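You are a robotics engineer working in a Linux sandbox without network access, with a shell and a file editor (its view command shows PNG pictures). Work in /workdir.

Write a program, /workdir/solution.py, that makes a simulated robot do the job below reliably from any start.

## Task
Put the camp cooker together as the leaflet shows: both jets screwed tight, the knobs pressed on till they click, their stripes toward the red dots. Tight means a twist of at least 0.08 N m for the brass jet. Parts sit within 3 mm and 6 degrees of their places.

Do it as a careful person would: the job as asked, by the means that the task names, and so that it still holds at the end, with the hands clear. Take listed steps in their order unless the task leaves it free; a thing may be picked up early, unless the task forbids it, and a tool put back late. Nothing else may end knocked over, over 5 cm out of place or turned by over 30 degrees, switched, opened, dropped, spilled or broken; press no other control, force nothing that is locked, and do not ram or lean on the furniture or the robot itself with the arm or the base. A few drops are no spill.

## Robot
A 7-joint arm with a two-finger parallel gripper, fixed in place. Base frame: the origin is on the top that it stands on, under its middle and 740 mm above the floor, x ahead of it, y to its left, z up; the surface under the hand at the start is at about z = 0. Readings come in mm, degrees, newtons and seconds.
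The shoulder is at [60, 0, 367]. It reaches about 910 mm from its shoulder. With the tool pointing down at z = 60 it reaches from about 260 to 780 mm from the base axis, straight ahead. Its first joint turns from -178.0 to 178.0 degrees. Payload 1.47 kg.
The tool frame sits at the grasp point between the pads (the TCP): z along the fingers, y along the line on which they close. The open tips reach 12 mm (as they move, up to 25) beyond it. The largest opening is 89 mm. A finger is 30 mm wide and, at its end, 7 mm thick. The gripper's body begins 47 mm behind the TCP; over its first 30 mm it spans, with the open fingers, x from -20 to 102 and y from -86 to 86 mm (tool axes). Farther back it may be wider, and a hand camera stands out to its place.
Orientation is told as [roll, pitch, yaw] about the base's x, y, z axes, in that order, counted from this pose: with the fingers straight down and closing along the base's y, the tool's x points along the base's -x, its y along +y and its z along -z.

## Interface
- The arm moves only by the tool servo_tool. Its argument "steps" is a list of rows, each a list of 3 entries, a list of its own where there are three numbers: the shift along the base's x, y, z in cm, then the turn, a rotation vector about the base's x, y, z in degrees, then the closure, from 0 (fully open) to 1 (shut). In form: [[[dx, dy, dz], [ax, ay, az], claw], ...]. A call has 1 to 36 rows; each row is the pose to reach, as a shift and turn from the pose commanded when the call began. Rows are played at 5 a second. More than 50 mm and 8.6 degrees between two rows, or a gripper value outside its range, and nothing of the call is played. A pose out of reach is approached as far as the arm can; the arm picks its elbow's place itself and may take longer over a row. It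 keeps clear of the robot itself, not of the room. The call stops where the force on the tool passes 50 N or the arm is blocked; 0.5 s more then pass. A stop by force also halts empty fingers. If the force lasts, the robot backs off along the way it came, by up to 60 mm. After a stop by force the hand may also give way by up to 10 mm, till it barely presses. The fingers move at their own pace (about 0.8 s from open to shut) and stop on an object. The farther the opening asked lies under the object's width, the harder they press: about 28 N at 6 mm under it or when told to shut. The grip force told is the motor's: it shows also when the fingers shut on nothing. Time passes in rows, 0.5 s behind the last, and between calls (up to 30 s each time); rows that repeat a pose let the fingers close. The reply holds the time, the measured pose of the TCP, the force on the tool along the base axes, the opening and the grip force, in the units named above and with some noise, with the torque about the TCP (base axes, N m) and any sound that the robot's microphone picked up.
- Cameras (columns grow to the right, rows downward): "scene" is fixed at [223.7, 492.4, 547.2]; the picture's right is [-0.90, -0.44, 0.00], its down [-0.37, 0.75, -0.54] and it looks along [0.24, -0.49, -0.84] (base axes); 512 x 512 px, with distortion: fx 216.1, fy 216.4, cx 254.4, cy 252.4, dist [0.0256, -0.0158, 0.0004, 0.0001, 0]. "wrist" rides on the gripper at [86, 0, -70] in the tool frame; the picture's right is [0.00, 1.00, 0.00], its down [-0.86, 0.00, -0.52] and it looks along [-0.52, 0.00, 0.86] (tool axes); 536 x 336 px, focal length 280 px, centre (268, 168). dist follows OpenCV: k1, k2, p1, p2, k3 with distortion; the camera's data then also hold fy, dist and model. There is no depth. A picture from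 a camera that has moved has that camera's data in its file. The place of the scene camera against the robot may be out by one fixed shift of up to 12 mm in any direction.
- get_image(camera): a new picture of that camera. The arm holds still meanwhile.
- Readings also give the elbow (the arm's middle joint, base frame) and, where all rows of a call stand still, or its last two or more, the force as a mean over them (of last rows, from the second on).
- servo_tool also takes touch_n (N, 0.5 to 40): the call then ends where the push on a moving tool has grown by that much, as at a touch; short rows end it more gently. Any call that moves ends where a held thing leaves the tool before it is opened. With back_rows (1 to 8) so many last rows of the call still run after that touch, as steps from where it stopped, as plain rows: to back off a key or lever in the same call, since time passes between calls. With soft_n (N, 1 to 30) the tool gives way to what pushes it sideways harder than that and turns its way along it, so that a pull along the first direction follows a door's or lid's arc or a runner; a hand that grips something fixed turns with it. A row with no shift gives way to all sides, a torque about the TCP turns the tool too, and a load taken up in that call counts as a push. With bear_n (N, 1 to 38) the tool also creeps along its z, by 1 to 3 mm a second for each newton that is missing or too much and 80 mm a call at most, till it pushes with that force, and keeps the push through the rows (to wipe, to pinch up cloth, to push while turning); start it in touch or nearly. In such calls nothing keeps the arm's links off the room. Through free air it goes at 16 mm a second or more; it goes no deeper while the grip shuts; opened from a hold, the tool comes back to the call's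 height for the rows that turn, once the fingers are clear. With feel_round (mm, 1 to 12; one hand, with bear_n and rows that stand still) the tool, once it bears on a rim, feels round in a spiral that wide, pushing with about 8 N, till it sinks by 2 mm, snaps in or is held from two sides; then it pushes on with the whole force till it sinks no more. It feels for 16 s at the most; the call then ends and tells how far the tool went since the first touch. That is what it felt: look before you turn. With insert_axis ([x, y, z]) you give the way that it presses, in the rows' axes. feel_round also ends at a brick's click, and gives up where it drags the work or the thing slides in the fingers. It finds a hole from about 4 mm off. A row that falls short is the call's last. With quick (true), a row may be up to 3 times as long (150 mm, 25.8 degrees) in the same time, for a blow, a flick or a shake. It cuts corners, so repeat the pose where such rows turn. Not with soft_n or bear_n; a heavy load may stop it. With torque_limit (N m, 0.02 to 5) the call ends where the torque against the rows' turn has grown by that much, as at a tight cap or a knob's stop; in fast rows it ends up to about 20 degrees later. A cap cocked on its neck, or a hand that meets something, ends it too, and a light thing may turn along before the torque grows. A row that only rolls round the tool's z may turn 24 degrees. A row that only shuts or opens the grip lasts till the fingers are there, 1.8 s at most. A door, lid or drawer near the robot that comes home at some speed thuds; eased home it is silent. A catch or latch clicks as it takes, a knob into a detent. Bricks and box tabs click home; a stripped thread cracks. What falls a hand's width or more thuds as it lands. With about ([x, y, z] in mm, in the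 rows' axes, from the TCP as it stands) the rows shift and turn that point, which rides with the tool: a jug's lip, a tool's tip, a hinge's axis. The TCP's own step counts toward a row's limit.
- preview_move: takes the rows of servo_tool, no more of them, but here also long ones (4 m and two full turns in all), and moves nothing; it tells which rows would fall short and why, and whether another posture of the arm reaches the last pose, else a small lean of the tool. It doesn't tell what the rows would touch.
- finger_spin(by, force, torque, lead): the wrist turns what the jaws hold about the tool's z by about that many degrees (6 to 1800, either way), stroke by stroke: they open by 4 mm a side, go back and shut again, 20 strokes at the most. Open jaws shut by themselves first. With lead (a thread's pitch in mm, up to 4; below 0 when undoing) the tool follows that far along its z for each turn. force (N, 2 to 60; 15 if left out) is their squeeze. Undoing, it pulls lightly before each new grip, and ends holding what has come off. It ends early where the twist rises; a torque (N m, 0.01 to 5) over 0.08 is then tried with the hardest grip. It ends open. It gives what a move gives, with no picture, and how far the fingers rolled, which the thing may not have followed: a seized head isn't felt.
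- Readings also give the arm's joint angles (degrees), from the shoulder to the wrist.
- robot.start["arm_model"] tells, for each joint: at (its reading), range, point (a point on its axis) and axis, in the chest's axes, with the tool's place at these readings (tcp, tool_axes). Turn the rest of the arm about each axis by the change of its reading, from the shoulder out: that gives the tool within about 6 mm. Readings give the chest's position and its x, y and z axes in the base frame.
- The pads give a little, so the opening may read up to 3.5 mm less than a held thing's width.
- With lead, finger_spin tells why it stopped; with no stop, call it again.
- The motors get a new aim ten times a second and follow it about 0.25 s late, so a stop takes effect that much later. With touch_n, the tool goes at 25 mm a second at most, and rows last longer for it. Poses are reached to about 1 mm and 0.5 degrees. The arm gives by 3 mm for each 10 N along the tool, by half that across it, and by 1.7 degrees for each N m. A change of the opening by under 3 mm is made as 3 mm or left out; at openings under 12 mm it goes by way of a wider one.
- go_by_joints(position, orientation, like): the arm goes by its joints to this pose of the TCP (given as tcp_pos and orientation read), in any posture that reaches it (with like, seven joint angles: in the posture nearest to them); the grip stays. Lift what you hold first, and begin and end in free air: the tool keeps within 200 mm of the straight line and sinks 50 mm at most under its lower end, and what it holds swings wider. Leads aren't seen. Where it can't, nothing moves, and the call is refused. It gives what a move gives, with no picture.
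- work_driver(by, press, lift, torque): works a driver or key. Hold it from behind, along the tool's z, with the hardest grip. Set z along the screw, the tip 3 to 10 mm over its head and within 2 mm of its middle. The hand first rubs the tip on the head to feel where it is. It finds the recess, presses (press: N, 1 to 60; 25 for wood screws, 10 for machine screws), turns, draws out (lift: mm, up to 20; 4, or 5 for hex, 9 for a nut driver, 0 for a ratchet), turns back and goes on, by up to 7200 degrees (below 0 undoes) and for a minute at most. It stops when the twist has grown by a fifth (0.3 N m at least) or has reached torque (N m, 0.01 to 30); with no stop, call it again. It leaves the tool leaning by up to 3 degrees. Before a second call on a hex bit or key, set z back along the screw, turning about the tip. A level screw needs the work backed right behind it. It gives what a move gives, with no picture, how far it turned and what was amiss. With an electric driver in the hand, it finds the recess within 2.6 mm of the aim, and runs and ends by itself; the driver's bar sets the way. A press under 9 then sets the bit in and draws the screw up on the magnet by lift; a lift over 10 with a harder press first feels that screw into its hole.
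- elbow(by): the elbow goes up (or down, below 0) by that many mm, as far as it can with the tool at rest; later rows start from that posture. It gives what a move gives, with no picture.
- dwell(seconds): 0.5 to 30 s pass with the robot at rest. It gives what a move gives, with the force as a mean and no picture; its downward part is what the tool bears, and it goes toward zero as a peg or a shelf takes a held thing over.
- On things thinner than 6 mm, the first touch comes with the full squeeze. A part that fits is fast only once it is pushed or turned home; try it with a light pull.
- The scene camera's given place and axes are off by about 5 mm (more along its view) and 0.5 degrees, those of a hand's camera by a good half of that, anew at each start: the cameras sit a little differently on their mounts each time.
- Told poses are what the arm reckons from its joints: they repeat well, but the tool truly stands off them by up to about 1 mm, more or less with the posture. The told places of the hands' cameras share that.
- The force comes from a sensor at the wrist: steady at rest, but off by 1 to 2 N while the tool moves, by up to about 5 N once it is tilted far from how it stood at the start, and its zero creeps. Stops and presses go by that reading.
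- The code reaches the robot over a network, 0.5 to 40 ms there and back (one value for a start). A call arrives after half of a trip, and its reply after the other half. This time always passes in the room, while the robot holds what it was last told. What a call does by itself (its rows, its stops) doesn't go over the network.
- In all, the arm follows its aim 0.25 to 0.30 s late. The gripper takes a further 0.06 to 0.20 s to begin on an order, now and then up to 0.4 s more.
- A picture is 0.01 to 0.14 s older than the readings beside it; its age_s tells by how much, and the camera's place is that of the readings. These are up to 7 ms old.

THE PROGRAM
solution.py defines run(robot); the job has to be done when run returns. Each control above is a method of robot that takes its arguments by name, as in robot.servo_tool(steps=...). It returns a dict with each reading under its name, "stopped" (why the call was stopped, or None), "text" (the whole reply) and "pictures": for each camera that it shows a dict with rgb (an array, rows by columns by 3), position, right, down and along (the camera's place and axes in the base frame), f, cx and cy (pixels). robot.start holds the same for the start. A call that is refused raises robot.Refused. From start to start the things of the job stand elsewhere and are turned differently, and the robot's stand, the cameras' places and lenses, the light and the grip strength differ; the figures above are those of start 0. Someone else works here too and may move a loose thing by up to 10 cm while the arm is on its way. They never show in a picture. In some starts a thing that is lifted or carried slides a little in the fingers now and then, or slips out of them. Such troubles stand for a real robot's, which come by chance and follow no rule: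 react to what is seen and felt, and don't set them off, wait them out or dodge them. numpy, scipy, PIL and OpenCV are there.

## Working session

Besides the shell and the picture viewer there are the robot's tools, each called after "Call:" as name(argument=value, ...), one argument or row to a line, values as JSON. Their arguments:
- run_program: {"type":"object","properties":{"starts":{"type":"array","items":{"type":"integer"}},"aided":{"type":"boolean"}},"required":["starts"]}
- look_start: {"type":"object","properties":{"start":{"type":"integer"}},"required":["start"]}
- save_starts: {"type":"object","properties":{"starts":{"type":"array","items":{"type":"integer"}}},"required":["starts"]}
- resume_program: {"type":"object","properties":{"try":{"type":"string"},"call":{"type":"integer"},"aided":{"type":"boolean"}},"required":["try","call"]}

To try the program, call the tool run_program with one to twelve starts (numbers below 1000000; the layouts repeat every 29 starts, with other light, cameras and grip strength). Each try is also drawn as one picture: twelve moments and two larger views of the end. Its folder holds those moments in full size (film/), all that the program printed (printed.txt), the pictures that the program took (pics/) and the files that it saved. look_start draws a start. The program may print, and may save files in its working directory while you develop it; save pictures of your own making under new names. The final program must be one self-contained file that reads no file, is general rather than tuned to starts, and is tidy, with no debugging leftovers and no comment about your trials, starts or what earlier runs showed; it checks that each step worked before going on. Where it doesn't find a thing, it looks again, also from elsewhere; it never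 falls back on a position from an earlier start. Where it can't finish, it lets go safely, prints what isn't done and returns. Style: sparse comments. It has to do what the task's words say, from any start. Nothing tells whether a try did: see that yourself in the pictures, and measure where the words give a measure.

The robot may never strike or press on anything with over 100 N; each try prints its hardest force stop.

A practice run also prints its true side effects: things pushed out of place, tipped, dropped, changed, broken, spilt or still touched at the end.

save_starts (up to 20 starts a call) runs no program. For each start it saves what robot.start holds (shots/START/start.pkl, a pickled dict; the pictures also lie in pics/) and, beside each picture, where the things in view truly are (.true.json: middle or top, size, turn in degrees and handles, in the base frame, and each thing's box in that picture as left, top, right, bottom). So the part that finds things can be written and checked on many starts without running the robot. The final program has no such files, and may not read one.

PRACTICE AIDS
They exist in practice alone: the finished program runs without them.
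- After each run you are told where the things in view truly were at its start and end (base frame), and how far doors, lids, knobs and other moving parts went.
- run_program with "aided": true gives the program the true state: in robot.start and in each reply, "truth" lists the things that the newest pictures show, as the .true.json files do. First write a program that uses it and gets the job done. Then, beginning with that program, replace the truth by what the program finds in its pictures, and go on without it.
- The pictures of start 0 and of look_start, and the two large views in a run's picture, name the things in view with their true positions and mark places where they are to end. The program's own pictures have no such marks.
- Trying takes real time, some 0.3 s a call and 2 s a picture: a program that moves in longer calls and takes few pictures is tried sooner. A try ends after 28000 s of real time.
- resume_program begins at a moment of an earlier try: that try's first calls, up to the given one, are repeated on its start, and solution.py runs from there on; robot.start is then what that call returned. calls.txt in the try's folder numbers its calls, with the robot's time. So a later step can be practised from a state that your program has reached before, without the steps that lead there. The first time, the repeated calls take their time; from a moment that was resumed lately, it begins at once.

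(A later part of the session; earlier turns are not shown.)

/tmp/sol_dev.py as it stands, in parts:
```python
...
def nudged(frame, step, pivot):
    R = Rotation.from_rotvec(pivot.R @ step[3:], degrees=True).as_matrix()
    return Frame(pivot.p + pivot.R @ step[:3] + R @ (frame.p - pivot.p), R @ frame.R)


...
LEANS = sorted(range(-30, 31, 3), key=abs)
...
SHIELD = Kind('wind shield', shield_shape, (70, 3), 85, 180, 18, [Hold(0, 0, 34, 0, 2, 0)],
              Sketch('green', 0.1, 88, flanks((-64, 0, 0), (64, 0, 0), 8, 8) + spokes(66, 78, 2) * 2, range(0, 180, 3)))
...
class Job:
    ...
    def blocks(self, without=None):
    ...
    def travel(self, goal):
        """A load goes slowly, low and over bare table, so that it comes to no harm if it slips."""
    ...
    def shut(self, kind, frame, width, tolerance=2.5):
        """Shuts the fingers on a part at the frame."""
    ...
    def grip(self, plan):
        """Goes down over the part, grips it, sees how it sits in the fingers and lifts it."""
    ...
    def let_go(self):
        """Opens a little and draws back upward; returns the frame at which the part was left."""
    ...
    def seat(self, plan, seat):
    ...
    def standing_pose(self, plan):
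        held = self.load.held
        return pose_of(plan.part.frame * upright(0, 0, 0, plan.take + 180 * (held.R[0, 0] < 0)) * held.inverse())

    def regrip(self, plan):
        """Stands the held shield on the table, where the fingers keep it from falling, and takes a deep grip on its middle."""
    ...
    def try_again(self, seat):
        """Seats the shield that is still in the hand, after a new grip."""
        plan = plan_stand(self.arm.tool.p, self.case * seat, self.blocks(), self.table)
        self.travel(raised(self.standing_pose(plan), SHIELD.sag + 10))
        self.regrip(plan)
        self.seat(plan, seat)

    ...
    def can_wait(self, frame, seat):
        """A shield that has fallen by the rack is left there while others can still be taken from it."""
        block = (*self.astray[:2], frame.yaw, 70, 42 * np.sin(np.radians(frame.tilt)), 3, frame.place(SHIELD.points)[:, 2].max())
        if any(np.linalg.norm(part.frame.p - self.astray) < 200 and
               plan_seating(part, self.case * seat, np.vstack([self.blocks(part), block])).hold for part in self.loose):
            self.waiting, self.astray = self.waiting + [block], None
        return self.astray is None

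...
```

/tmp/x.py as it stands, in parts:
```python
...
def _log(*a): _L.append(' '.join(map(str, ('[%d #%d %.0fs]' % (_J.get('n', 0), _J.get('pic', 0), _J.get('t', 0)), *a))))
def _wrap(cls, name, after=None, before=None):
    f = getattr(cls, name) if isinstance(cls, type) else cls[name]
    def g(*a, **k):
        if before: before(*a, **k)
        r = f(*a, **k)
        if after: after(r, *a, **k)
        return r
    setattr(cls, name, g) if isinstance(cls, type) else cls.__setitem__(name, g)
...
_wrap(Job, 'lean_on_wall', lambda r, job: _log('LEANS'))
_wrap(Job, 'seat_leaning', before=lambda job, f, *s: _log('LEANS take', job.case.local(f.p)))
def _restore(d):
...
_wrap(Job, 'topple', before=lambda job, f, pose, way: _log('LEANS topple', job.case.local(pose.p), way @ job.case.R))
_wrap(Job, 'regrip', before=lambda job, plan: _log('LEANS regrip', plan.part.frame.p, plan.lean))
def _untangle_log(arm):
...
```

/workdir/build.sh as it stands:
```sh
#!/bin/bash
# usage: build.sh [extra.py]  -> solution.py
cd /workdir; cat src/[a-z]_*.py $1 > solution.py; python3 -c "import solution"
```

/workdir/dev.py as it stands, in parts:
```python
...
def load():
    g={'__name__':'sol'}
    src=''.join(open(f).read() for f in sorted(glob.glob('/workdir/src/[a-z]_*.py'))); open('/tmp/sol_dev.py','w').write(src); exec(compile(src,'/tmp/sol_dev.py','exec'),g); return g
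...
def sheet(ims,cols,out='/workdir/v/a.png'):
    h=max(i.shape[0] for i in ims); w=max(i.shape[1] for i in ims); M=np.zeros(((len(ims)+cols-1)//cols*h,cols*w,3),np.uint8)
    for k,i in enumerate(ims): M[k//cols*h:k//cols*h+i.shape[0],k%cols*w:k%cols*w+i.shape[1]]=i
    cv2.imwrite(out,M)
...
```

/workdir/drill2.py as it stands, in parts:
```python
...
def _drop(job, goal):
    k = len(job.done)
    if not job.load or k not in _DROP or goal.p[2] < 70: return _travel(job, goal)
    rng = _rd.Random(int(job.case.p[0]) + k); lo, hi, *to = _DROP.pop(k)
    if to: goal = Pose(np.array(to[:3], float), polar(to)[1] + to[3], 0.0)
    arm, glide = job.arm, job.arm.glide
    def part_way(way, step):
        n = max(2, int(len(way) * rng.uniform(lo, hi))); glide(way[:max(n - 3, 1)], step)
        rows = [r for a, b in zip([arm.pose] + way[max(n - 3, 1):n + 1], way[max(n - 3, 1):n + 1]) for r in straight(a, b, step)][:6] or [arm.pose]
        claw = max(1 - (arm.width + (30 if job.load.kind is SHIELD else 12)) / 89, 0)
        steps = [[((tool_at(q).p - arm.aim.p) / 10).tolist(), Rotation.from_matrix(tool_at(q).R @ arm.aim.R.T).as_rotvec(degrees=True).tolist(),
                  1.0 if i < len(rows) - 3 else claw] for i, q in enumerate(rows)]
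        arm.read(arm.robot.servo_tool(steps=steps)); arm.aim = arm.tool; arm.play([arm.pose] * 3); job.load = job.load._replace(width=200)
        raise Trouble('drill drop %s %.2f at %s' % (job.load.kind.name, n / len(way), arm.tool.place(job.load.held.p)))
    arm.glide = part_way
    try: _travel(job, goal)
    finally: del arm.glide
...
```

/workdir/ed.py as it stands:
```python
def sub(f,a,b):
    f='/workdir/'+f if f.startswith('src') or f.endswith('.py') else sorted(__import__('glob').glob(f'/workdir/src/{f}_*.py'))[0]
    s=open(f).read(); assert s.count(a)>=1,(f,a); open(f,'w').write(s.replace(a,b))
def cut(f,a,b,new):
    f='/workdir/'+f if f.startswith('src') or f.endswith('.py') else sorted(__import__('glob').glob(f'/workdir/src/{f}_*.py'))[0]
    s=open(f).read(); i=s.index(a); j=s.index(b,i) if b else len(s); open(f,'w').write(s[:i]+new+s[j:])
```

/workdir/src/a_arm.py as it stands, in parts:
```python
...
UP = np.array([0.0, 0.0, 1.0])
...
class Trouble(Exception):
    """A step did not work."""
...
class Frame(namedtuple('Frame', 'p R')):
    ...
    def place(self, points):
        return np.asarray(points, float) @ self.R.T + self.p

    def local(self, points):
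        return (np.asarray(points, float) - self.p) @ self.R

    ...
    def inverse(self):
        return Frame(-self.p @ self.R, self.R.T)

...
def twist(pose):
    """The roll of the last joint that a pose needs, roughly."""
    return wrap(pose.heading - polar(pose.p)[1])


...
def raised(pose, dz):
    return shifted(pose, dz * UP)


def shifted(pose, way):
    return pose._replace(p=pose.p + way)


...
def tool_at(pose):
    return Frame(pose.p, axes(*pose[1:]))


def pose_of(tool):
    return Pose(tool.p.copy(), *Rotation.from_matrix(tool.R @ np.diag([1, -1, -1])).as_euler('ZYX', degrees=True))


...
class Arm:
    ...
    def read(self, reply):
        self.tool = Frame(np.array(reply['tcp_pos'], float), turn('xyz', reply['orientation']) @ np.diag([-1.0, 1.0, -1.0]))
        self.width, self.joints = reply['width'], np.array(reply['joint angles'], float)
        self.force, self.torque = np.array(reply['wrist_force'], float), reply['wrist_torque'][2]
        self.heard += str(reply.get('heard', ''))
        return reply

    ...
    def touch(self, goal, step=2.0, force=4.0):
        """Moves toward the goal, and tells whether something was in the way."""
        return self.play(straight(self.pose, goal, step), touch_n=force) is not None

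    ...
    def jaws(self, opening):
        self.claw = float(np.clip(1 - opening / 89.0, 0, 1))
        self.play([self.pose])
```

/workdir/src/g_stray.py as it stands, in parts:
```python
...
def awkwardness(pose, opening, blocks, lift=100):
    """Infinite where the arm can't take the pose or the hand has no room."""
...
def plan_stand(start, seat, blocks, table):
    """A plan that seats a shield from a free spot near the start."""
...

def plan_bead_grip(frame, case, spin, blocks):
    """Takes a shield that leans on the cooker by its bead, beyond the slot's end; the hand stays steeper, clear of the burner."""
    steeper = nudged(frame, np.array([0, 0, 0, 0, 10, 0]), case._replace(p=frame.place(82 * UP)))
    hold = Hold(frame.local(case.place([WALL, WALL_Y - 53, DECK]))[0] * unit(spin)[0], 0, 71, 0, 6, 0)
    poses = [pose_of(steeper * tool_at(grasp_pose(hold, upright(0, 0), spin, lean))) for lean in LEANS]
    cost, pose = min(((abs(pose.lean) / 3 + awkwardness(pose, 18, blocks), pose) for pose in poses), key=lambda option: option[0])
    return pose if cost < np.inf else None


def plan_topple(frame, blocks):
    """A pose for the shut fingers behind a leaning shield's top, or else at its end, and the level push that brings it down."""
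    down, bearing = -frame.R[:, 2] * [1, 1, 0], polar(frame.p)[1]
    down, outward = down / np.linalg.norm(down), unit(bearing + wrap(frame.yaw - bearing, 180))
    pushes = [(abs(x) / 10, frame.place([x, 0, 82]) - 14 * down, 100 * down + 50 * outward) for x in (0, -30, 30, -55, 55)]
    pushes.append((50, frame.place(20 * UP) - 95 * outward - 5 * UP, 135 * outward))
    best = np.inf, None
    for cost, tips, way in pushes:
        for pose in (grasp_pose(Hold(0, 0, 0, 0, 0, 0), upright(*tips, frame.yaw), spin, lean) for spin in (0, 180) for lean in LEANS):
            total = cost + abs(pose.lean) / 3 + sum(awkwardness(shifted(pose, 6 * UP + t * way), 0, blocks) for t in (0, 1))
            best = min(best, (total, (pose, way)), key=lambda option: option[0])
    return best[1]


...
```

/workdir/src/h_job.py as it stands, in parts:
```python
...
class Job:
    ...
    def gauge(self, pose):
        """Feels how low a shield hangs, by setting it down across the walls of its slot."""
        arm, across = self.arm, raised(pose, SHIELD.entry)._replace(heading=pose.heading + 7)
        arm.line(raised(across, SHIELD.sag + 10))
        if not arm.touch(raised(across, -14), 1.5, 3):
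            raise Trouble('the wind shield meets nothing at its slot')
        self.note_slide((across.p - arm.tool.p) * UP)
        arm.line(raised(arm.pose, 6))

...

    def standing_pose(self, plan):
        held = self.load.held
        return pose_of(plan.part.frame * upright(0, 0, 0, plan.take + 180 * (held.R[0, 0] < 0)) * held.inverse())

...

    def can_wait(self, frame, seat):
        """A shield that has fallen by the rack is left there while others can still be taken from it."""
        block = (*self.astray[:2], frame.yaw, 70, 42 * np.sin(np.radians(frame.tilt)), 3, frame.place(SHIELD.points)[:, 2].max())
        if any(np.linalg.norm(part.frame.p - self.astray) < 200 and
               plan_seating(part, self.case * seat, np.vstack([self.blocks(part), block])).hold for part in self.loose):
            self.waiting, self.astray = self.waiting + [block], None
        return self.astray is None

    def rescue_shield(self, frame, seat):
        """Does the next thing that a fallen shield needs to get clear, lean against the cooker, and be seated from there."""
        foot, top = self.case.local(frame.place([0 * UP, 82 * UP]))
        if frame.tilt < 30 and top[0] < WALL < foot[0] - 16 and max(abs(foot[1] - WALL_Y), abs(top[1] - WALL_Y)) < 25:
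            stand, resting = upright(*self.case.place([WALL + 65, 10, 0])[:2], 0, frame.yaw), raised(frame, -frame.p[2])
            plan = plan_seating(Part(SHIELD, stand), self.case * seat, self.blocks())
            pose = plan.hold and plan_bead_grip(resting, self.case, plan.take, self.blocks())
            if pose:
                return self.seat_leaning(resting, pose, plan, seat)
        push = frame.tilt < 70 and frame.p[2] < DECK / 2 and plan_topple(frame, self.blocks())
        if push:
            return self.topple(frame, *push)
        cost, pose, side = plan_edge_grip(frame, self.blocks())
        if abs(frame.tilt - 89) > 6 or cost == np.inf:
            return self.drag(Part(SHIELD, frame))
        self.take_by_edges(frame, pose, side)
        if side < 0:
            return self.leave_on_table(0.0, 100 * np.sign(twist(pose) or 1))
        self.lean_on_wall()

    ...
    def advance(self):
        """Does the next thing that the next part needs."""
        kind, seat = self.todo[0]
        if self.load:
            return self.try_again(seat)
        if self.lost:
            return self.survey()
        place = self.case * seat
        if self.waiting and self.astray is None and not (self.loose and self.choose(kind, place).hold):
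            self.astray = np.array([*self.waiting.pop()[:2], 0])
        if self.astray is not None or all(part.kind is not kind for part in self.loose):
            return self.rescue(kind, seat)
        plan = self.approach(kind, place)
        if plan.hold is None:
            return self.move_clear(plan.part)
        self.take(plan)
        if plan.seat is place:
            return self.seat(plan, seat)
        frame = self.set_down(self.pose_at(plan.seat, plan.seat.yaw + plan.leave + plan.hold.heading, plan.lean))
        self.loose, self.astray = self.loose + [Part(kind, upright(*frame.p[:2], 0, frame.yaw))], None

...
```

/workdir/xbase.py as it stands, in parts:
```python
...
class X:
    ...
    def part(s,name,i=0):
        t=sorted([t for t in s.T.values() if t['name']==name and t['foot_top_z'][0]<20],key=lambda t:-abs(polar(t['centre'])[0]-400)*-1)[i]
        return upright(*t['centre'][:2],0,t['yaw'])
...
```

```bash
cd /workdir && for d in runs/097_*; do echo "== $d"; sed -n '/drill drop/,$p' $d/log.txt | grep -a "TROUBLE\|SEEK\|DRAG\|EDGES\|LEANS\|FORCE" | grep -v "LEANS check" | sed 's/wind shield//; s/array//; s/ [0-9]*s\]/]/; s/  */ /g' | cut -c1-88 | head -17; done; ./py <<'E'
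import cv2,glob,numpy as np,dev
ims=[]
for d in sorted(glob.glob('runs/097_*')):
    im=cv2.imread(d+'/film.png'); ims.append(im[600:1000,640:1280])
dev.sheet([cv2.resize(i,None,fx=.8,fy=.8) for i in ims],3)
E
```

```text
== runs/097_start49
[353 #60] TROUBLE drill drop 0.32 at [349.7 441.3 141.3]
[367 #64] SEEK 0.00
[398 #74] TROUBLE no was found
[412 #78] SEEK 0.00
[469 #96] SEEK 1.25 [269.2 327.1 46.8] tilt 1 [(([288., 444., 49.]), 0)]
[469 #96] LEANS topple [-154. -34.5 112.2] [-97.9 70.8 -0. ]
[500 #104] SEEK 1.02 [400. 511.5 35.5] tilt 66 [(([393., 510., 33.]), 82)]
[555 #122] SEEK 1.32 [345. 500. 48.5] tilt 2 [(([348., 502., 49.]), 4)]
[560 #123] TROUBLE the shields are not where they were
[656 #136] TROUBLE the does not go into its seat
[659 #136] LEANS regrip [100.8 387.9 0. ] 0
[729 #139] TROUBLE the does not seem to sit in its place
[743 #143] SEEK 1.63 [305.3 282.4 116.5] tilt 91 [(([306., 284., 118.]), 87)]
[743 #143] EDGES 1 134
[751 #143] TROUBLE the was not gripped
[779 #151] SEEK 1.58 [296.1 443. 42.6] tilt 36 [(([297., 441., 46.]), 41)]
[779 #151] LEANS topple [-319.1 -24.2 99.1] [100. 48.8 -0. ]
== runs/097_start50
[374 #60] TROUBLE drill drop 0.67 at [264.5 207.1 141.1]
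[397 #64] SEEK 1.63 [251.5 221.9 27. ] tilt 63 [(([251., 224., 24.]), 57)]
[401 #65] TROUBLE the shields are not where they were
[500 #87] SEEK 1.61 [250.6 225.6 24.4] tilt 54 [(([251., 224., 24.]), 57)]
[500 #87] LEANS topple [-227. -93.4 31.6] [ 0.6 135. 0. ]
[538 #95] SEEK 1.72 [372.8 245.3 1.6] tilt 89 [(([373., 245., 2.]), 89)]
[538 #95] DRAG
[557 #99] SEEK 1.96 [403.9 231.2 2.2] tilt 88 [(([404., 231., 2.]), 89)]
[557 #99] EDGES 1 132
[576 #99] TROUBLE drill drop 0.69 at [ 367.8 -126.9 128.7]
[608 #107] SEEK 0.45 [377.6 -87.1 63.2] tilt 85 [(([416., -79., 50.]), 89)]
[653 #121] SEEK 1.70 [341.6 346.7 49.5] tilt 0 [(([341., 347., 49.]), 0)]
[781 #124] TROUBLE the does not go into its seat
[784 #124] LEANS regrip [ 358.8 -250.7 0. ] 0
[902 #126] TROUBLE the does not go into its seat
[905 #126] LEANS regrip [ 358.8 -250.7 0. ] 0
[996 #128] TROUBLE the does not go into its seat
== runs/097_start51
[497 #80] TROUBLE drill drop 0.10 at [393. 445.4 83.9]
[513 #84] SEEK 1.74 [393.4 443.4 47.3] tilt 2 [(([394., 444., 49.]), 2)]
[560 #93] TROUBLE the shields are not where they were
[605 #105] TROUBLE drill drop 0.71 at [384.8 85.1 189.6]
[639 #113] SEEK 1.04 [371.1 115.6 102.7] tilt 34 [(([386., 133., 97.]), 13)]
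[705 #131] SEEK 1.43 [388.2 134.3 100.7] tilt 16 [(([386., 133., 97.]), 13)]
[705 #131] DRAG
[741 #139] SEEK 1.19 [388.5 135.6 99. ] tilt 16 [(([386., 133., 97.]), 13)]
[793 #153] SEEK 1.37 [389.7 137.3 98.1] tilt 18 [(([386., 133., 97.]), 13)]
[793 #153] DRAG
[826 #161] SEEK 1.21 [388.6 134.4 103.5] tilt 16 [(([386., 133., 97.]), 13)]
[878 #175] SEEK 1.30 [389.6 136.9 98.4] tilt 18 [(([386., 133., 97.]), 13)]
[878 #175] DRAG
[911 #183] SEEK 1.38 [389.5 133.5 102.2] tilt 17 [(([386., 133., 97.]), 13)]
[911 #183] DRAG
[947 #191] SEEK 1.39 [388.5 133.4 100. ] tilt 16 [(([386., 133., 97.]), 13)]
[947 #191] DRAG
== runs/097_start53
[424 #72] TROUBLE drill drop 0.33 at [ 39.7 631.7 141.2]
[452 #80] SEEK 1.87 [ 83.1 722.9 15.8] tilt 110 [(([ 83., 723., 17.]), 111)]
[512 #90] TROUBLE drill drop 0.89 at [289.3 320.9 170.3]
[528 #94] SEEK 1.61 [273. 305.2 104.1] tilt 38 [(([272., 304., 103.]), 38)]
[528 #94] DRAG
[559 #102] SEEK 1.42 [273.6 304. 105.6] tilt 38 [(([272., 304., 103.]), 38)]
[559 #102] DRAG
[587 #110] SEEK 1.44 [273.1 304.9 106.3] tilt 38 [(([272., 304., 103.]), 38)]
[587 #110] DRAG
[615 #118] SEEK 1.45 [273.6 304.6 106.5] tilt 38 [(([272., 304., 103.]), 38)]
[615 #118] DRAG
[649 #126] SEEK 1.42 [273.4 304.5 105.6] tilt 38 [(([272., 304., 103.]), 38)]
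[649 #126] DRAG
[679 #134] SEEK 1.44 [273.1 304.6 106.1] tilt 38 [(([272., 304., 103.]), 38)]
[679 #134] DRAG
[707 #142] SEEK 1.40 [274.1 303.8 105.7] tilt 38 [(([272., 304., 103.]), 38)]
[707 #142] DRAG
== runs/097_start55
[394 #74] TROUBLE drill drop 0.72 at [302.7 253.1 123. ]
[423 #82] SEEK 2.12 [287.3 318.3 1.7] tilt 87 [(([287., 319., 2.]), 89)]
[482 #92] TROUBLE drill drop 0.32 at [486.2 228.7 114.5]
[496 #96] SEEK 2.03 [512.7 256.6 14.8] tilt 70 [(([513., 257., 16.]), 70)]
[496 #96] LEANS topple [-221.8 120.1 56.2] [ 44. 102.7 -0. ]
[526 #104] SEEK 2.01 [512.1 256.1 15.1] tilt 69 [(([513., 257., 16.]), 70)]
[526 #104] LEANS topple [-221.2 119.5 56.4] [ 43.9 102.8 -0. ]
[553 #112] SEEK 2.04 [515.8 257.6 15.3] tilt 69 [(([516., 258., 16.]), 70)]
[553 #112] LEANS topple [-300.2 205.5 56.6] [ 32.9 106.9 -0. ]
[582 #120] SEEK 2.10 [522.8 252.5 1.7] tilt 88 [(([523., 253., 2.]), 89)]
[582 #120] DRAG
[595 #124] SEEK 2.06 [493. 224.5 0.8] tilt 88 [(([493., 225., 2.]), 89)]
[595 #124] EDGES 1 13
[615 #124] LEANS
[633 #128] SEEK 1.58 [ 282. -137.5 37.8] tilt 30 [(([ 283., -141., 39.]), 25)]
[633 #128] LEANS take [200.5 -20.1 0. ]
[633 #128] TROUBLE there is no room to grip the leaning shield
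```

View /workdir/v/a.png

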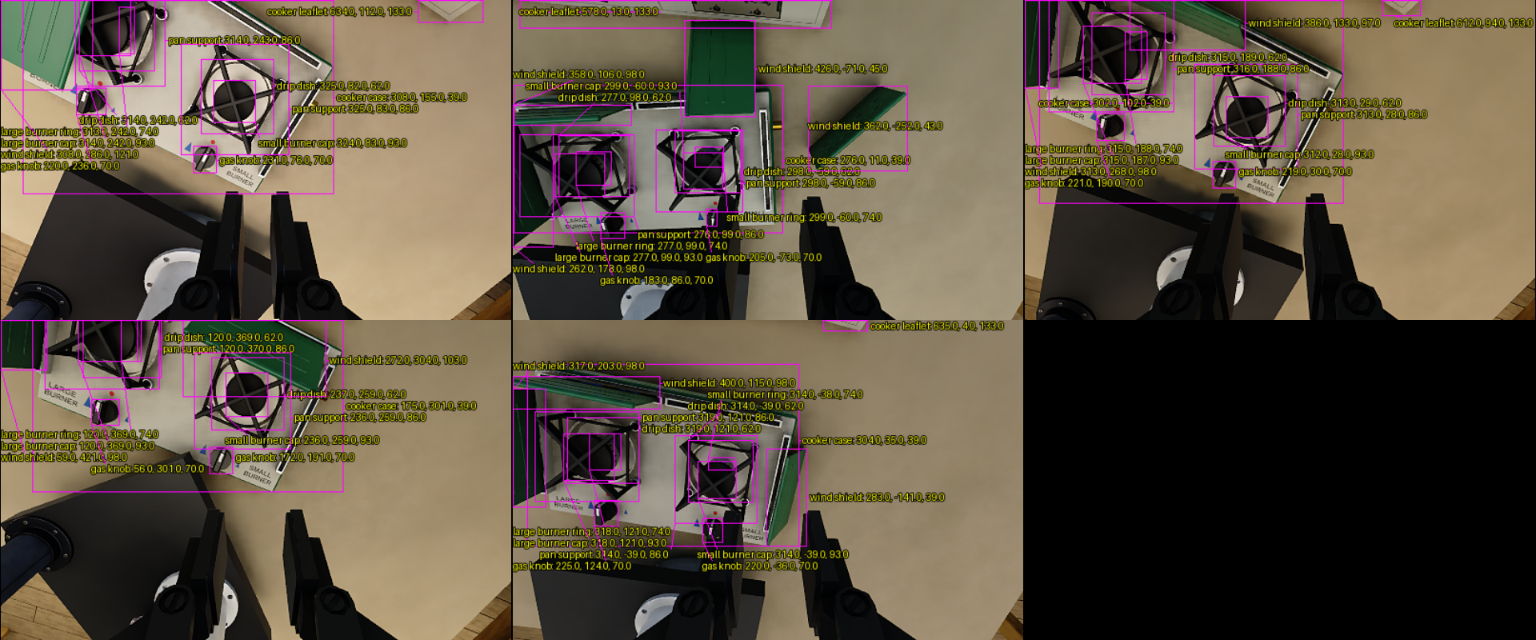

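```bash
cd /workdir && ./py <<'E'
from ed import *
cut('src/g_stray.py','def plan_bead_grip(','def plan_topple(','''def plan_bead_grip(frame, blocks):
    """Takes a leaning shield by its bead; the hand may stay a little steeper, clear of what the shield leans on."""
    best, bead = (np.inf, None), frame._replace(p=frame.place(82 * UP))
    for steeper in (0, 10):
        shield = nudged(frame, np.array([0, 0, 0, -steeper * np.sign(frame.R[2, 1]), 0, 0]), bead)
        for x in range(-63, 64, 9):
            for grasp in (grasp_pose(Hold(x, 0, 71, 0, 6, 0), upright(0, 0), spin, lean) for spin in (0, 180) for lean in range(-30, 31, 6)):
                pose = pose_of(shield * tool_at(grasp))
                cost = abs(x) / 8 + abs(grasp.lean) / 2 + steeper / 3 + awkwardness(pose, 18, blocks)
                best = min(best, (cost, pose), key=lambda option: option[0])
    return best[1]


''')
cut('h','    def standing_pose(self, plan):','    def can_wait(','''    def regrip(self, seat):
        """Stands the held shield on the table, where the fingers keep it from falling, and seats it with a new, deep grip."""
        arm, held = self.arm, self.load.held
        plan = plan_stand(arm.tool.p, self.case * seat, self.blocks(), self.table)
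        standing = pose_of(plan.part.frame * upright(0, 0, 0, plan.take + 180 * (held.R[0, 0] < 0)) * held.inverse())
        self.travel(raised(standing, SHIELD.sag + 10))
        arm.touch(raised(standing, -15), 1.5, 4)
        self.load, self.astray = None, plan.part.frame.p
        arm.jaws(15)
        arm.touch(raised(grasp_pose(plan.hold, plan.part.frame, plan.take, plan.lean), 25), 3, 3)
        self.grip(plan)
        self.seat(plan, seat)

    def take_by_bead(self, frame, pose):
        arm = self.arm
        arm.claw, self.hemmed_in = 1 - 18 / 89, True
        self.travel(shifted(pose, -35 * tool_at(pose).R[:, 2]))
        arm.touch(pose, 1.5, 3)
        self.shut(SHIELD, frame, 6)
        if arm.touch(shifted(pose, 15 * (UP + frame.R[:, 2])), 3, 10):
            self.let_go()
            raise Trouble('the fallen wind shield is caught')
        self.hemmed_in = False

''')
cut('h','''        """Does the next thing that a fallen shield needs''','''        push = frame.tilt < 70''','''        """Does the next thing that a fallen shield needs to get clear, lean against the cooker, and be taken by its bead."""
        frame = raised(frame, -frame.p[2] * (frame.p[2] < 4 and frame.tilt < 58))
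        pose = frame.tilt < 58 and not self.hemmed_in and plan_bead_grip(frame, self.blocks())
        if pose:
            return self.take_by_bead(frame, pose)
        self.hemmed_in = False
''')
sub('h','return self.try_again(seat)','return self.regrip(seat)')
s=open('dbg.py').read()
s=s.replace("""_wrap(Job, 'seat_leaning', before=lambda job, f, *s: _log('LEANS take', job.case.local(f.p)))""","""_wrap(Job, 'take_by_bead', before=lambda job, f, q: _log('LEANS take', job.case.local(f.p).round(), f.local(q.p)[0].round(), np.round([twist(q), *q[2:]])))""")
s=s.replace("""before=lambda job, plan: _log('LEANS regrip', plan.part.frame.p, plan.lean))""","""before=lambda job, plan: _log('LEANS regrip'))""")
open('dbg.py','w').write(s)
sub('drill2.py',"if not job.load or k not in _DROP or goal.p[2] < 70:","if not job.load or k not in _DROP or goal.p[2] < 70 or job.load.width > 3 and k > 11:")
E
grep -n "standing_pose\|try_again\|seat_leaning\|WALL" src/*.py | cut -c1-120
cat > dlog.sh <<'E'
#!/bin/bash
# dlog.sh RUNGLOB N: compact drill log
for d in /workdir/runs/$1*; do echo "== $(basename $d)"; sed -n '/drill drop/,$p' $d/log.txt | grep -a "TROUBLE\|SEEK\|DRAG\|EDGES\|LEANS\|FORCE" | grep -v "LEANS check\|DRAG plan" | sed 's/wind shield//; s/array//; s/ [0-9]*s\]/]/; s/  */ /g; s/\.[0-9]\([] ]\)/\1/g; s/[()]//g; s/\., / /g' | cut -c1-84 | head -$2; done
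E
chmod +x dlog.sh
(cat dbg.py drill2.py verdict.py; echo "_DROP={12:(.4,1),13:(.6,1),14:(.7,1),15:(.6,1)}; _J['lines']=0") > /tmp/x.py && ./build.sh /tmp/x.py
```

```text
src/g_stray.py:8:WALL, WALL_Y = 172.0, -40.0
src/g_stray.py:87:    pose = Pose(case.place([WALL + 38, WALL_Y, 9.5]), case.yaw + 90, 0.0, 56.0)
src/h_job.py:562:        self.load, self.astray = None, self.case.place([WALL + 15, WALL_Y, 0])
```

Call:
run_program(
  starts=[51,53,55,85],
  aided=true,
)

```text
start 51: the program ran to its end; ended at 3551 s after 1524 calls; force stops 1, the hardest at 50 N; side effects: none; picture: runs/112_start51/film.png
truly, at the start (base frame, mm): cooker case middle [303.0, 101.0, 39.0], turned -91.0 degrees; drip dish middle [34.0, 481.0, 7.0], turned 95.0 degrees; large burner ring middle [211.0, -236.0, 17.0], turned 104.0 degrees; large burner cap middle [61.0, -356.0, 8.0], turned -17.0 degrees; pan support middle [104.0, 295.0, 31.0], turned -66.0 degrees; drip dish middle [352.0, -154.0, 7.0], turned -105.0 degrees; small burner ring middle [324.0, -262.0, 17.0], turned 158.0 degrees; small burner cap middle [239.0, -153.0, 8.0], turned -156.0 degrees; pan support middle [518.0, -384.0, 31.0], turned 107.0 degrees; wind shield middle [309.0, 459.0, 49.0], turned -99.0 degrees; wind shield middle [350.0, 452.0, 49.0], turned -99.0 degrees; wind shield middle [391.0, 445.0, 49.0], turned -99.0 degrees; wind shield middle [433.0, 439.0, 49.0], turned -99.0 degrees; brass jet middle [105.0, -422.0, 7.0], turned 65.0 degrees; gas knob middle [453.0, -147.0, 13.0], turned -143.0 degrees; brass jet middle [303.0, -337.0, 7.0], turned 6.0 degrees
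truly, at the end (base frame, mm): cooker case middle [302.0, 101.0, 39.0], turned -91.0 degrees; drip dish middle [316.0, 188.0, 62.0], turned 21.0 degrees; large burner ring middle [315.0, 187.0, 74.0], turned -157.0 degrees; large burner cap middle [315.0, 188.0, 93.0], turned 117.0 degrees; pan support middle [313.0, 28.0, 86.0], turned 179.0 degrees; drip dish middle [313.0, 28.0, 62.0], turned -67.0 degrees; small burner ring middle [312.0, 28.0, 74.0], turned -152.0 degrees; small burner cap middle [313.0, 28.0, 93.0], turned -107.0 degrees; pan support middle [315.0, 188.0, 86.0], turned 179.0 degrees; wind shield middle [394.0, 30.0, 98.0], turned -91.0 degrees; wind shield middle [397.0, 184.0, 98.0], turned -91.0 degrees; wind shield middle [265.0, -90.0, 30.0], turned 179.0 degrees; wind shield middle [312.0, 268.0, 98.0], turned 179.0 degrees; gas knob middle [221.0, 190.0, 70.0], turned -91.0 degrees; gas knob middle [219.0, 30.0, 70.0], turned -91.0 degrees; cooker leaflet middle [612.0, 94.0, 133.0], turned -93.0 degrees
Trying again: stopped in row 5: the held thing left the tool; the commanded pose is now the measured one
Trying again: something is in the way of the drip dish
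Trying again: stopped in row 5: the held thing left the tool; the commanded pose is now the measured one
Trying again: drill drop wind shield 0.40 at [304.9 388.8 140.7]
Trying again: drill drop wind shield 0.84 at [396.9 183.3 170.7]
Trying again: drill drop wind shield 0.73 at [396.5  66.7 189.9]
Trying again: there is no room to reach the wind shield
Trying again: the wind shield was not gripped
Trying again: no wind shield was found
Trying again: drill drop wind shield 0.65 at [311.2 -68.4 130.8]
Trying again: the wind shield was not gripped
tilts [2, 0, 46, 0]
VERDICT 11 gas knob [-160.5   -0.2    0. ] tilt 0 yaw -0; 15 wind shield [ 38.8 -41.8 -67.7] tilt 46 yaw -0

END 3550.9 todo []

start 53: the program ran to its end; ended at 2079 s after 835 calls; force stops 0; side effects: none; picture: runs/112_start53/film.png
truly, at the start (base frame, mm): cooker case middle [175.0, 301.0, 39.0], turned -43.0 degrees; drip dish middle [-253.0, 417.0, 7.0], turned -132.0 degrees; large burner ring middle [597.0, 333.0, 17.0], turned -40.0 degrees; large burner cap middle [429.0, -17.0, 8.0], turned 39.0 degrees; pan support middle [-122.0, 473.0, 31.0], turned 18.0 degrees; drip dish middle [403.0, 156.0, 7.0], turned 27.0 degrees; small burner ring middle [574.0, 21.0, 17.0], turned -39.0 degrees; small burner cap middle [431.0, -155.0, 8.0], turned 76.0 degrees; pan support middle [514.0, 275.0, 31.0], turned 27.0 degrees; wind shield middle [-7.0, 577.0, 49.0], turned -19.0 degrees; wind shield middle [7.0, 617.0, 49.0], turned -19.0 degrees; wind shield middle [21.0, 656.0, 49.0], turned -19.0 degrees; wind shield middle [34.0, 696.0, 49.0], turned -19.0 degrees; gas knob middle [356.0, 61.0, 13.0], turned -91.0 degrees; gas knob middle [597.0, 201.0, 13.0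], turned -18.0 degrees; cooker leaflet middle [348.0, 519.0, 133.0], turned -49.0 degrees
truly, at the end (base frame, mm): cooker case middle [175.0, 301.0, 39.0], turned -43.0 degrees; drip dish middle [237.0, 260.0, 62.0], turned 170.0 degrees; large burner ring middle [119.0, 369.0, 74.0], turned 0.0 degrees; large burner cap middle [120.0, 369.0, 93.0], turned 117.0 degrees; pan support middle [119.0, 369.0, 86.0], turned -43.0 degrees; drip dish middle [119.0, 370.0, 62.0], turned 67.0 degrees; small burner ring middle [236.0, 259.0, 74.0], turned 10.0 degrees; small burner cap middle [236.0, 260.0, 93.0], turned 156.0 degrees; pan support middle [236.0, 260.0, 86.0], turned 137.0 degrees; wind shield middle [272.0, 411.0, 2.0], turned 136.0 degrees; wind shield middle [177.0, 425.0, 98.0], turned -43.0 degrees; wind shield middle [59.0, 421.0, 98.0], turned -133.0 degrees; wind shield middle [58.0, 504.0, 2.0], turned -139.0 degrees; gas knob middle [55.0, 300.0, 70.0], turned -43.0 degrees; gas knob middle [172.0, 191.0, 70.0], turned -43.0 degrees; cooker leaflet middle [358.0, 527.0, 133.0], turned -47.0 degrees
Trying again: stopped in row 9: the held thing left the tool; the commanded pose is now the measured one
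Trying again: stopped in row 5: the held thing left the tool; the commanded pose is now the measured one
Trying again: drill drop wind shield 0.56 at [ 40.3 533.4 141.1]
Trying again: drill drop wind shield 0.68 at [162.7 433.7 190.4]
Trying again: there is no room to reach the wind shield
Trying again: there is no room to reach the wind shield
Trying again: there is no room to reach the wind shield
Trying again: there is no room to reach the wind shield
Trying again: there is no room to reach the wind shield
Trying again: there is no room to reach the wind shield
Trying again: there is no room to reach the wind shield
Trying again: there is no room to reach the wind shield
Trying again: there is no room to reach the wind shield
Trying again: there is no room to reach the wind shield
tilts [89, 1, 0, 89]
VERDICT 14 wind shield [-72.9  53.  -95.7] tilt 89 yaw -1; 15 wind shield [-156.9  138.9  -95.7] tilt 89 yaw 89

END 2078.6 todo []

start 55: the program ran to its end; ended at 2091 s after 845 calls; force stops 0; side effects: none; picture: runs/112_start55/film.png
truly, at the start (base frame, mm): cooker case middle [305.0, 35.0, 39.0], turned -92.0 degrees; drip dish middle [79.0, 433.0, 7.0], turned 100.0 degrees; large burner ring middle [599.0, -296.0, 17.0], turned -106.0 degrees; large burner cap middle [173.0, -252.0, 8.0], turned -113.0 degrees; pan support middle [116.0, 288.0, 31.0], turned 173.0 degrees; drip dish middle [459.0, -207.0, 7.0], turned -91.0 degrees; small burner ring middle [286.0, -322.0, 17.0], turned 61.0 degrees; small burner cap middle [200.0, -339.0, 8.0], turned -11.0 degrees; pan support middle [442.0, -398.0, 31.0], turned 2.0 degrees; wind shield middle [387.0, 388.0, 49.0], turned -107.0 degrees; wind shield middle [427.0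, 375.0, 49.0], turned -107.0 degrees; wind shield middle [468.0, 363.0, 49.0], turned -107.0 degrees; wind shield middle [508.0, 350.0, 49.0], turned -107.0 degrees; brass jet middle [260.0, -184.0, 7.0], turned -126.0 degrees; gas knob middle [205.0, -423.0, 13.0], turned -52.0 degrees; brass jet middle [436.0, -304.0, 7.0], turned -56.0 degrees
truly, at the end (base frame, mm): cooker case middle [306.0, 42.0, 39.0], turned -90.0 degrees; drip dish middle [318.0, 129.0, 62.0], turned 30.0 degrees; large burner ring middle [319.0, 128.0, 74.0], turned -76.0 degrees; large burner cap middle [318.0, 129.0, 93.0], turned -13.0 degrees; pan support middle [318.0, 129.0, 86.0], turned 90.0 degrees; drip dish middle [319.0, -31.0, 62.0], turned -71.0 degrees; small burner ring middle [318.0, -31.0, 74.0], turned 101.0 degrees; small burner cap middle [318.0, -31.0, 93.0], turned 50.0 degrees; pan support middle [318.0, -31.0, 86.0], turned 90.0 degrees; wind shield middle [314.0, 211.0, 98.0], turned 180.0 degrees; wind shield middle [399.0, 126.0, 98.0], turned -90.0 degrees; wind shield middle [480.0, 53.0, 2.0], turned 78.0 degrees; gas knob middle [224.0, 129.0, 70.0], turned -90.0 degrees; gas knob middle [224.0, -31.0, 70.0], turned -90.0 degrees; cooker leaflet middle [633.0, 7.0, 133.0], turned -94.0 degrees
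Trying again: stopped in row 14: the held thing left the tool; the commanded pose is now the measured one
Trying again: drill drop wind shield 0.80 at [316.7 200.9 131. ]
Trying again: drill drop wind shield 0.75 at [434.1 124.1 122.7]
Trying again: the shields are not where they were
Trying again: drill drop wind shield 0.78 at [396.6 -37.3 190.5]
tilts [46, 2, 2, 89]
VERDICT 11 gas knob [-160.1   -0.1    0. ] tilt 0 yaw 0; 14 wind shield [-80.   79.9 -95.7] tilt 89 yaw -12; 15 wind shield [-237.    84.8    0.3] tilt 2 yaw -90

END 2090.8 todo []

start 85: the program ran to its end; ended at 1953 s after 731 calls; force stops 0; side effects: none; picture: runs/112_start85/film.png
truly, at the start (base frame, mm): cooker case middle [350.0, 156.0, 39.0], turned -97.0 degrees; drip dish middle [104.0, 613.0, 7.0], turned 5.0 degrees; large burner ring middle [376.0, -326.0, 17.0], turned -159.0 degrees; large burner cap middle [124.0, -206.0, 8.0], turned -99.0 degrees; pan support middle [143.0, 287.0, 31.0], turned 179.0 degrees; drip dish middle [433.0, -133.0, 7.0], turned -91.0 degrees; small burner ring middle [316.0, -205.0, 17.0], turned -87.0 degrees; small burner cap middle [195.0, -92.0, 8.0], turned -117.0 degrees; pan support middle [544.0, -278.0, 31.0], turned -28.0 degrees; wind shield middle [295.0, 467.0, 49.0], turned -101.0 degrees; wind shield middle [336.0, 459.0, 49.0], turned -101.0 degrees; wind shield middle [377.0, 451.0, 49.0], turned -101.0 degrees; wind shield middle [419.0, 444.0, 49.0], turned -101.0 degrees; gas knob middle [578.0, -131.0, 13.0], turned -40.0 degrees; gas knob middle [304.0, -97.0, 13.0], turned 80.0 degrees; cooker leaflet middle [645.0, 154.0, 133.0], turned -89.0 degrees
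truly, at the end (base frame, mm): cooker case middle [342.0, 156.0, 39.0], turned -95.0 degrees; drip dish middle [361.0, 241.0, 62.0], turned -14.0 degrees; large burner ring middle [361.0, 241.0, 74.0], turned -74.0 degrees; large burner cap middle [361.0, 242.0, 93.0], turned 7.0 degrees; pan support middle [347.0, 82.0, 86.0], turned 85.0 degrees; drip dish middle [348.0, 82.0, 62.0], turned -58.0 degrees; small burner ring middle [347.0, 83.0, 74.0], turned -32.0 degrees; small burner cap middle [348.0, 82.0, 93.0], turned -72.0 degrees; pan support middle [362.0, 242.0, 86.0], turned -5.0 degrees; wind shield middle [296.0, 467.0, 49.0], turned -100.0 degrees; wind shield middle [365.0, 322.0, 98.0], turned 175.0 degrees; wind shield middle [352.0, 678.0, 2.0], turned 5.0 degrees; wind shield middle [334.0, 362.0, 30.0], turned 175.0 degrees; gas knob middle [254.0, 90.0, 70.0], turned -95.0 degrees; gas knob middle [267.0, 249.0, 70.0], turned -95.0 degrees; cooker leaflet middle [645.0, 154.0, 133.0], turned -89.0 degrees
Trying again: drill drop wind shield 0.86 at [366.9 321.1 131.2]
Trying again: drill drop wind shield 0.62 at [429.4 281.  190.7]
tilts [0, 0, 89, 46]
VERDICT 13 wind shield [-84.6 -84.7   0.3] tilt 0 yaw 90; 14 wind shield [-236.4  -84.7    0.3] tilt 0 yaw 90; 15 wind shield [-320.4    1.2    0.3] tilt 0 yaw -0

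END 1953.0 todo []
```

```bash
cd /workdir && ls && cat dlog.sh && ./dlog.sh 112 30
```

```text
_tmp.py
base.py
build.sh
cal.pkl
cand
cand3_0.pkl
cand3_1.pkl
dbg.py
dev.py
dlog.sh
drill0.py
drill1.py
drill2.py
drops.py
ed.py
exp1.py
geo1.py
geo2.py
geo3.py
ik.py
kin.py
pics
py
reg.sh
resume.sh
runs
shots
show.py
show2.py
side.pkl
solution.py
src
src_bak1
src_bak10
src_bak11
src_bak2
src_bak3
src_bak4
src_bak5
src_bak6
src_bak7
src_bak8
src_bak9
src_v1
start0
t26.py
t_again.py
t_again2.py
t_cal.py
t_cal2.py
t_cal3.py
t_cand.py
t_cand2.py
t_cand3.py
t_case.py
t_det.py
t_draw.py
t_find.py
t_fing.py
t_fuse.py
t_jet.py
t_leaf.py
t_leaf2.py
t_leaf3.py
t_lean.py
t_near.py
t_near2.py
t_plan.py
t_plate.py
t_rest.py
t_route.py
t_side.py
t_side2.py
t_slide.py
t_stray.py
t_surv.py
t_tab.py
tools_mont.py
truth.pkl
v
verdict.py
vis0.py
x1.py
x2.py
x3.py
x4.py
x5.py
x6.py
x7.py
x8.py
x9.py
xbase.py
xflat.py
xj.py
xk.py
xplate.py
xq.py
xstash.py
#!/bin/bash
# dlog.sh RUNGLOB N: compact drill log
for d in /workdir/runs/$1*; do echo "== $(basename $d)"; sed -n '/drill drop/,$p' $d/log.txt | grep -a "TROUBLE\|SEEK\|DRAG\|EDGES\|LEANS\|FORCE" | grep -v "LEANS check\|DRAG plan" | sed 's/wind shield//; s/array//; s/ [0-9]*s\]/]/; s/  */ /g; s/\.[0-9]\([] ]\)/\1/g; s/[()]//g; s/\., / /g' | cut -c1-84 | head -$2; done
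== 112_start51
[497 #85] TROUBLE drill drop 0.40 at [304 388 140]
[525 #93] SEEK 1.47 [272 452 16] tilt 100 [[271 453 21.], 102]
[563 #99] TROUBLE drill drop 0.84 at [396 183 170]
[579 #103] SEEK 1.54 [394 182 103] tilt 5 [[394 183 97.], 5]
[579 #103] LEANS take [-75. 92. 61.] 0 [60. 0. -5.]
[585 #103] LEANS regrip
[622 #108] TROUBLE drill drop 0.73 at [396 66 189]
[640 #112] SEEK 1.08 [400 105 120] tilt 1 [[397 102 116.], 3]
[681 #126] SEEK 1.39 [272 453 16. ] tilt 98 [[271 453 21.], 102]
[681 #126] DRAG
[681 #126] TROUBLE there is no room to reach the 
[697 #130] SEEK 1.79 [270 452 19] tilt 77 [[271 453 21.], 102]
[697 #130] DRAG
[716 #134] SEEK 1.99 [239 403 13] tilt 109 [[240 404 15.], 108]
[716 #134] DRAG
[738 #138] SEEK 2.14 [195 382 1] tilt 88 [[196 383 2.], 89]
[738 #138] EDGES 1 -22
[762 #138] LEANS
[784 #142] SEEK 1.45 [265 -73 43] tilt 22 [[265 -73 40.], 23]
[784 #142] LEANS take [197. -35. 0.] 46 [ 16. 20. -13.]
[791 #142] LEANS regrip
[842 #153] SEEK 0.82 [340 415. 3] tilt 92 [[312 268 98.], 0]
[912 #171] SEEK 1.01 [388 152 198] tilt 3 [[401 103 115.], 5]
[912 #171] LEANS take [-47. 84. 156.] 0 [65. -2. -1.]
[916 #171] TROUBLE the was not gripped
[946 #179] SEEK 0.74 [404 184 165. ] tilt 2 [[400 184 97.], 5]
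[1016 #197] SEEK 0.76 [387 92 189. ] tilt 32 [[401 103 115.], 5]
[1016 #197] TROUBLE no was found
[1046 #205] SEEK 0.70 [412 164 187] tilt 3 [[400 184 97.], 5]
[1109 #223] SEEK 1.04 [391 141 195] tilt 4 [[401 103 115.], 5]
== 112_start53
[446 #84] TROUBLE drill drop 0.56 at [ 40 533 141]
[462 #88] SEEK 1.49 [ 58 507. 1. ] tilt 92 [[ 59 508 2.], 89]
[502 #94] TROUBLE drill drop 0.68 at [162 433 190]
[523 #102] SEEK 1.52 [230. 449. 17] tilt 62 [[230 449 19.], 113]
[523 #102] DRAG
[542 #106] SEEK 1.28 [265 410 36] tilt 68 [[272 411 2.], 89]
[542 #106] DRAG
[570 #114] SEEK 1.34 [270 405 36] tilt 67 [[272 411 2.], 89]
[570 #114] DRAG
[595 #122] SEEK 1.27 [265 410. 36] tilt 68 [[272 411 2.], 89]
[595 #122] DRAG
[620 #130] SEEK 1.22 [269 405 35] tilt 68 [[272 411 2.], 89]
[663 #144] SEEK 1.85 [ 58 503 0] tilt 89 [[ 58 504 2.], 89]
[701 #152] SEEK 1.89 [ 58 503 0] tilt 90 [[ 58 504 2.], 89]
[701 #152] DRAG
[701 #152] TROUBLE there is no room to reach the 
[713 #156] SEEK 1.90 [ 58 503 0] tilt 90 [[ 58 504 2.], 89]
[713 #156] DRAG
[713 #156] TROUBLE there is no room to reach the 
[725 #160] SEEK 1.67 [ 58 504 1. ] tilt 90 [[ 58 504 2.], 89]
[725 #160] DRAG
[725 #160] TROUBLE there is no room to reach the 
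[737 #164] SEEK 1.72 [ 58 503 1. ] tilt 89 [[ 58 504 2.], 89]
[737 #164] DRAG
[737 #164] TROUBLE there is no room to reach the 
[749 #168] SEEK 1.56 [ 57 503 0] tilt 89 [[ 58 504 2.], 89]
[749 #168] DRAG
[749 #168] TROUBLE there is no room to reach the 
[761 #172] SEEK 1.73 [ 58 503 0] tilt 90 [[ 58 504 2.], 89]
[761 #172] DRAG
== 112_start55
[397 #72] TROUBLE drill drop 0.80 at [316 200 131. ]
[413 #76] SEEK 1.70 [306 240 29] tilt 44 [[307 241 30.], 46]
[451 #82] TROUBLE drill drop 0.75 at [434 124 122]
[467 #86] SEEK 1.46 [440 152 27] tilt 45 [[441 153 30.], 46]
[467 #86] LEANS topple [-21 146 34] [-135. -1 0. ]
[498 #94] SEEK 1.37 [437 159 28] tilt 50 [[440 160 30.], 46]
[498 #94] LEANS topple [-26 143 33. ] [-135. -0 0. ]
[521 #102] SEEK 1.50 [419. 283 0] tilt 92 [[419 284 2.], 89]
[526 #103] TROUBLE the shields are not where they were
[589 #121] SEEK 1.90 [418 283 1] tilt 88 [[419 284 2.], 89]
[589 #121] DRAG
[609 #125] SEEK 2.07 [471 273 1] tilt 88 [[472 274 2.], 89]
[609 #125] EDGES 1 52
[630 #125] LEANS
[650 #129] SEEK 1.59 [ 239 -136 41] tilt 23 [[ 239 -137 40.], 23]
[650 #129] LEANS take [197. -61. -0.] 21 [ 25. 14. -23.]
[657 #129] LEANS regrip
[673 #130] TROUBLE drill drop 0.78 at [396 -37 190]
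[704 #138] SEEK 1.91 [465 -45 0] tilt 89 [[466 -45 2.], 89]
[704 #138] DRAG
[724 #142] SEEK 2.07 [480 10 1] tilt 88 [[481 11 2.], 89]
[724 #142] DRAG
[743 #146] SEEK 1.80 [463 -41 0] tilt 89 [[465 -41 2.], 89]
[743 #146] DRAG
[763 #150] SEEK 2.02 [478. 15 1] tilt 88 [[479 16 2.], 89]
[763 #150] DRAG
[780 #154] SEEK 1.91 [477 53 1] tilt 87 [[478 54 2.], 89]
[780 #154] DRAG
[799 #158] SEEK 2.00 [478 111 1] tilt 87 [[479 112 2.], 89]
[799 #158] DRAG
== 112_start85
[397 #60] TROUBLE drill drop 0.86 at [366 321 131]
[418 #68] SEEK 1.16 [274. 465 54] tilt 33 [[296 467 49.], 0]
[471 #86] SEEK 1.01 [368. 466 60] tilt 46 [[378 452 49.], 0]
[511 #92] TROUBLE drill drop 0.62 at [429 281. 190]
[531 #100] SEEK 1.75 [354 359 29] tilt 45 [[354 360 31.], 45]
[531 #100] DRAG
[546 #104] SEEK 1.41 [396 359 26] tilt 53 [[396 357 30.], 46]
[546 #104] DRAG
[566 #108] SEEK 1.86 [345 361 28] tilt 46 [[345 362 30.], 46]
[566 #108] DRAG
[584 #112] SEEK 1.35 [386 360 26] tilt 54 [[386 358 30.], 46]
[584 #112] DRAG
[605 #116] SEEK 1.30 [335 365 26] tilt 51 [[335 363 30.], 46]
[605 #116] LEANS topple [-155 -85 75] [-100 50 0. ]
[631 #124] SEEK 1.43 [335 361 26] tilt 49 [[335 363 30.], 46]
[631 #124] LEANS topple [-152 -83 79] [-100 49 0. ]
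[657 #132] SEEK 1.86 [334 361 28. ] tilt 47 [[334 362 30.], 46]
[657 #132] LEANS topple [-153 -84 81. ] [-100 49. 0. ]
[683 #140] SEEK 1.71 [334 362 30] tilt 44 [[334 362 30.], 46]
[683 #140] LEANS topple [-156 -91. 87] [-100 49 0. ]
[709 #148] SEEK 1.27 [334 363 30] tilt 52 [[334 362 30.], 46]
[709 #148] LEANS topple [-153 -86 76] [-100 52 0. ]
```

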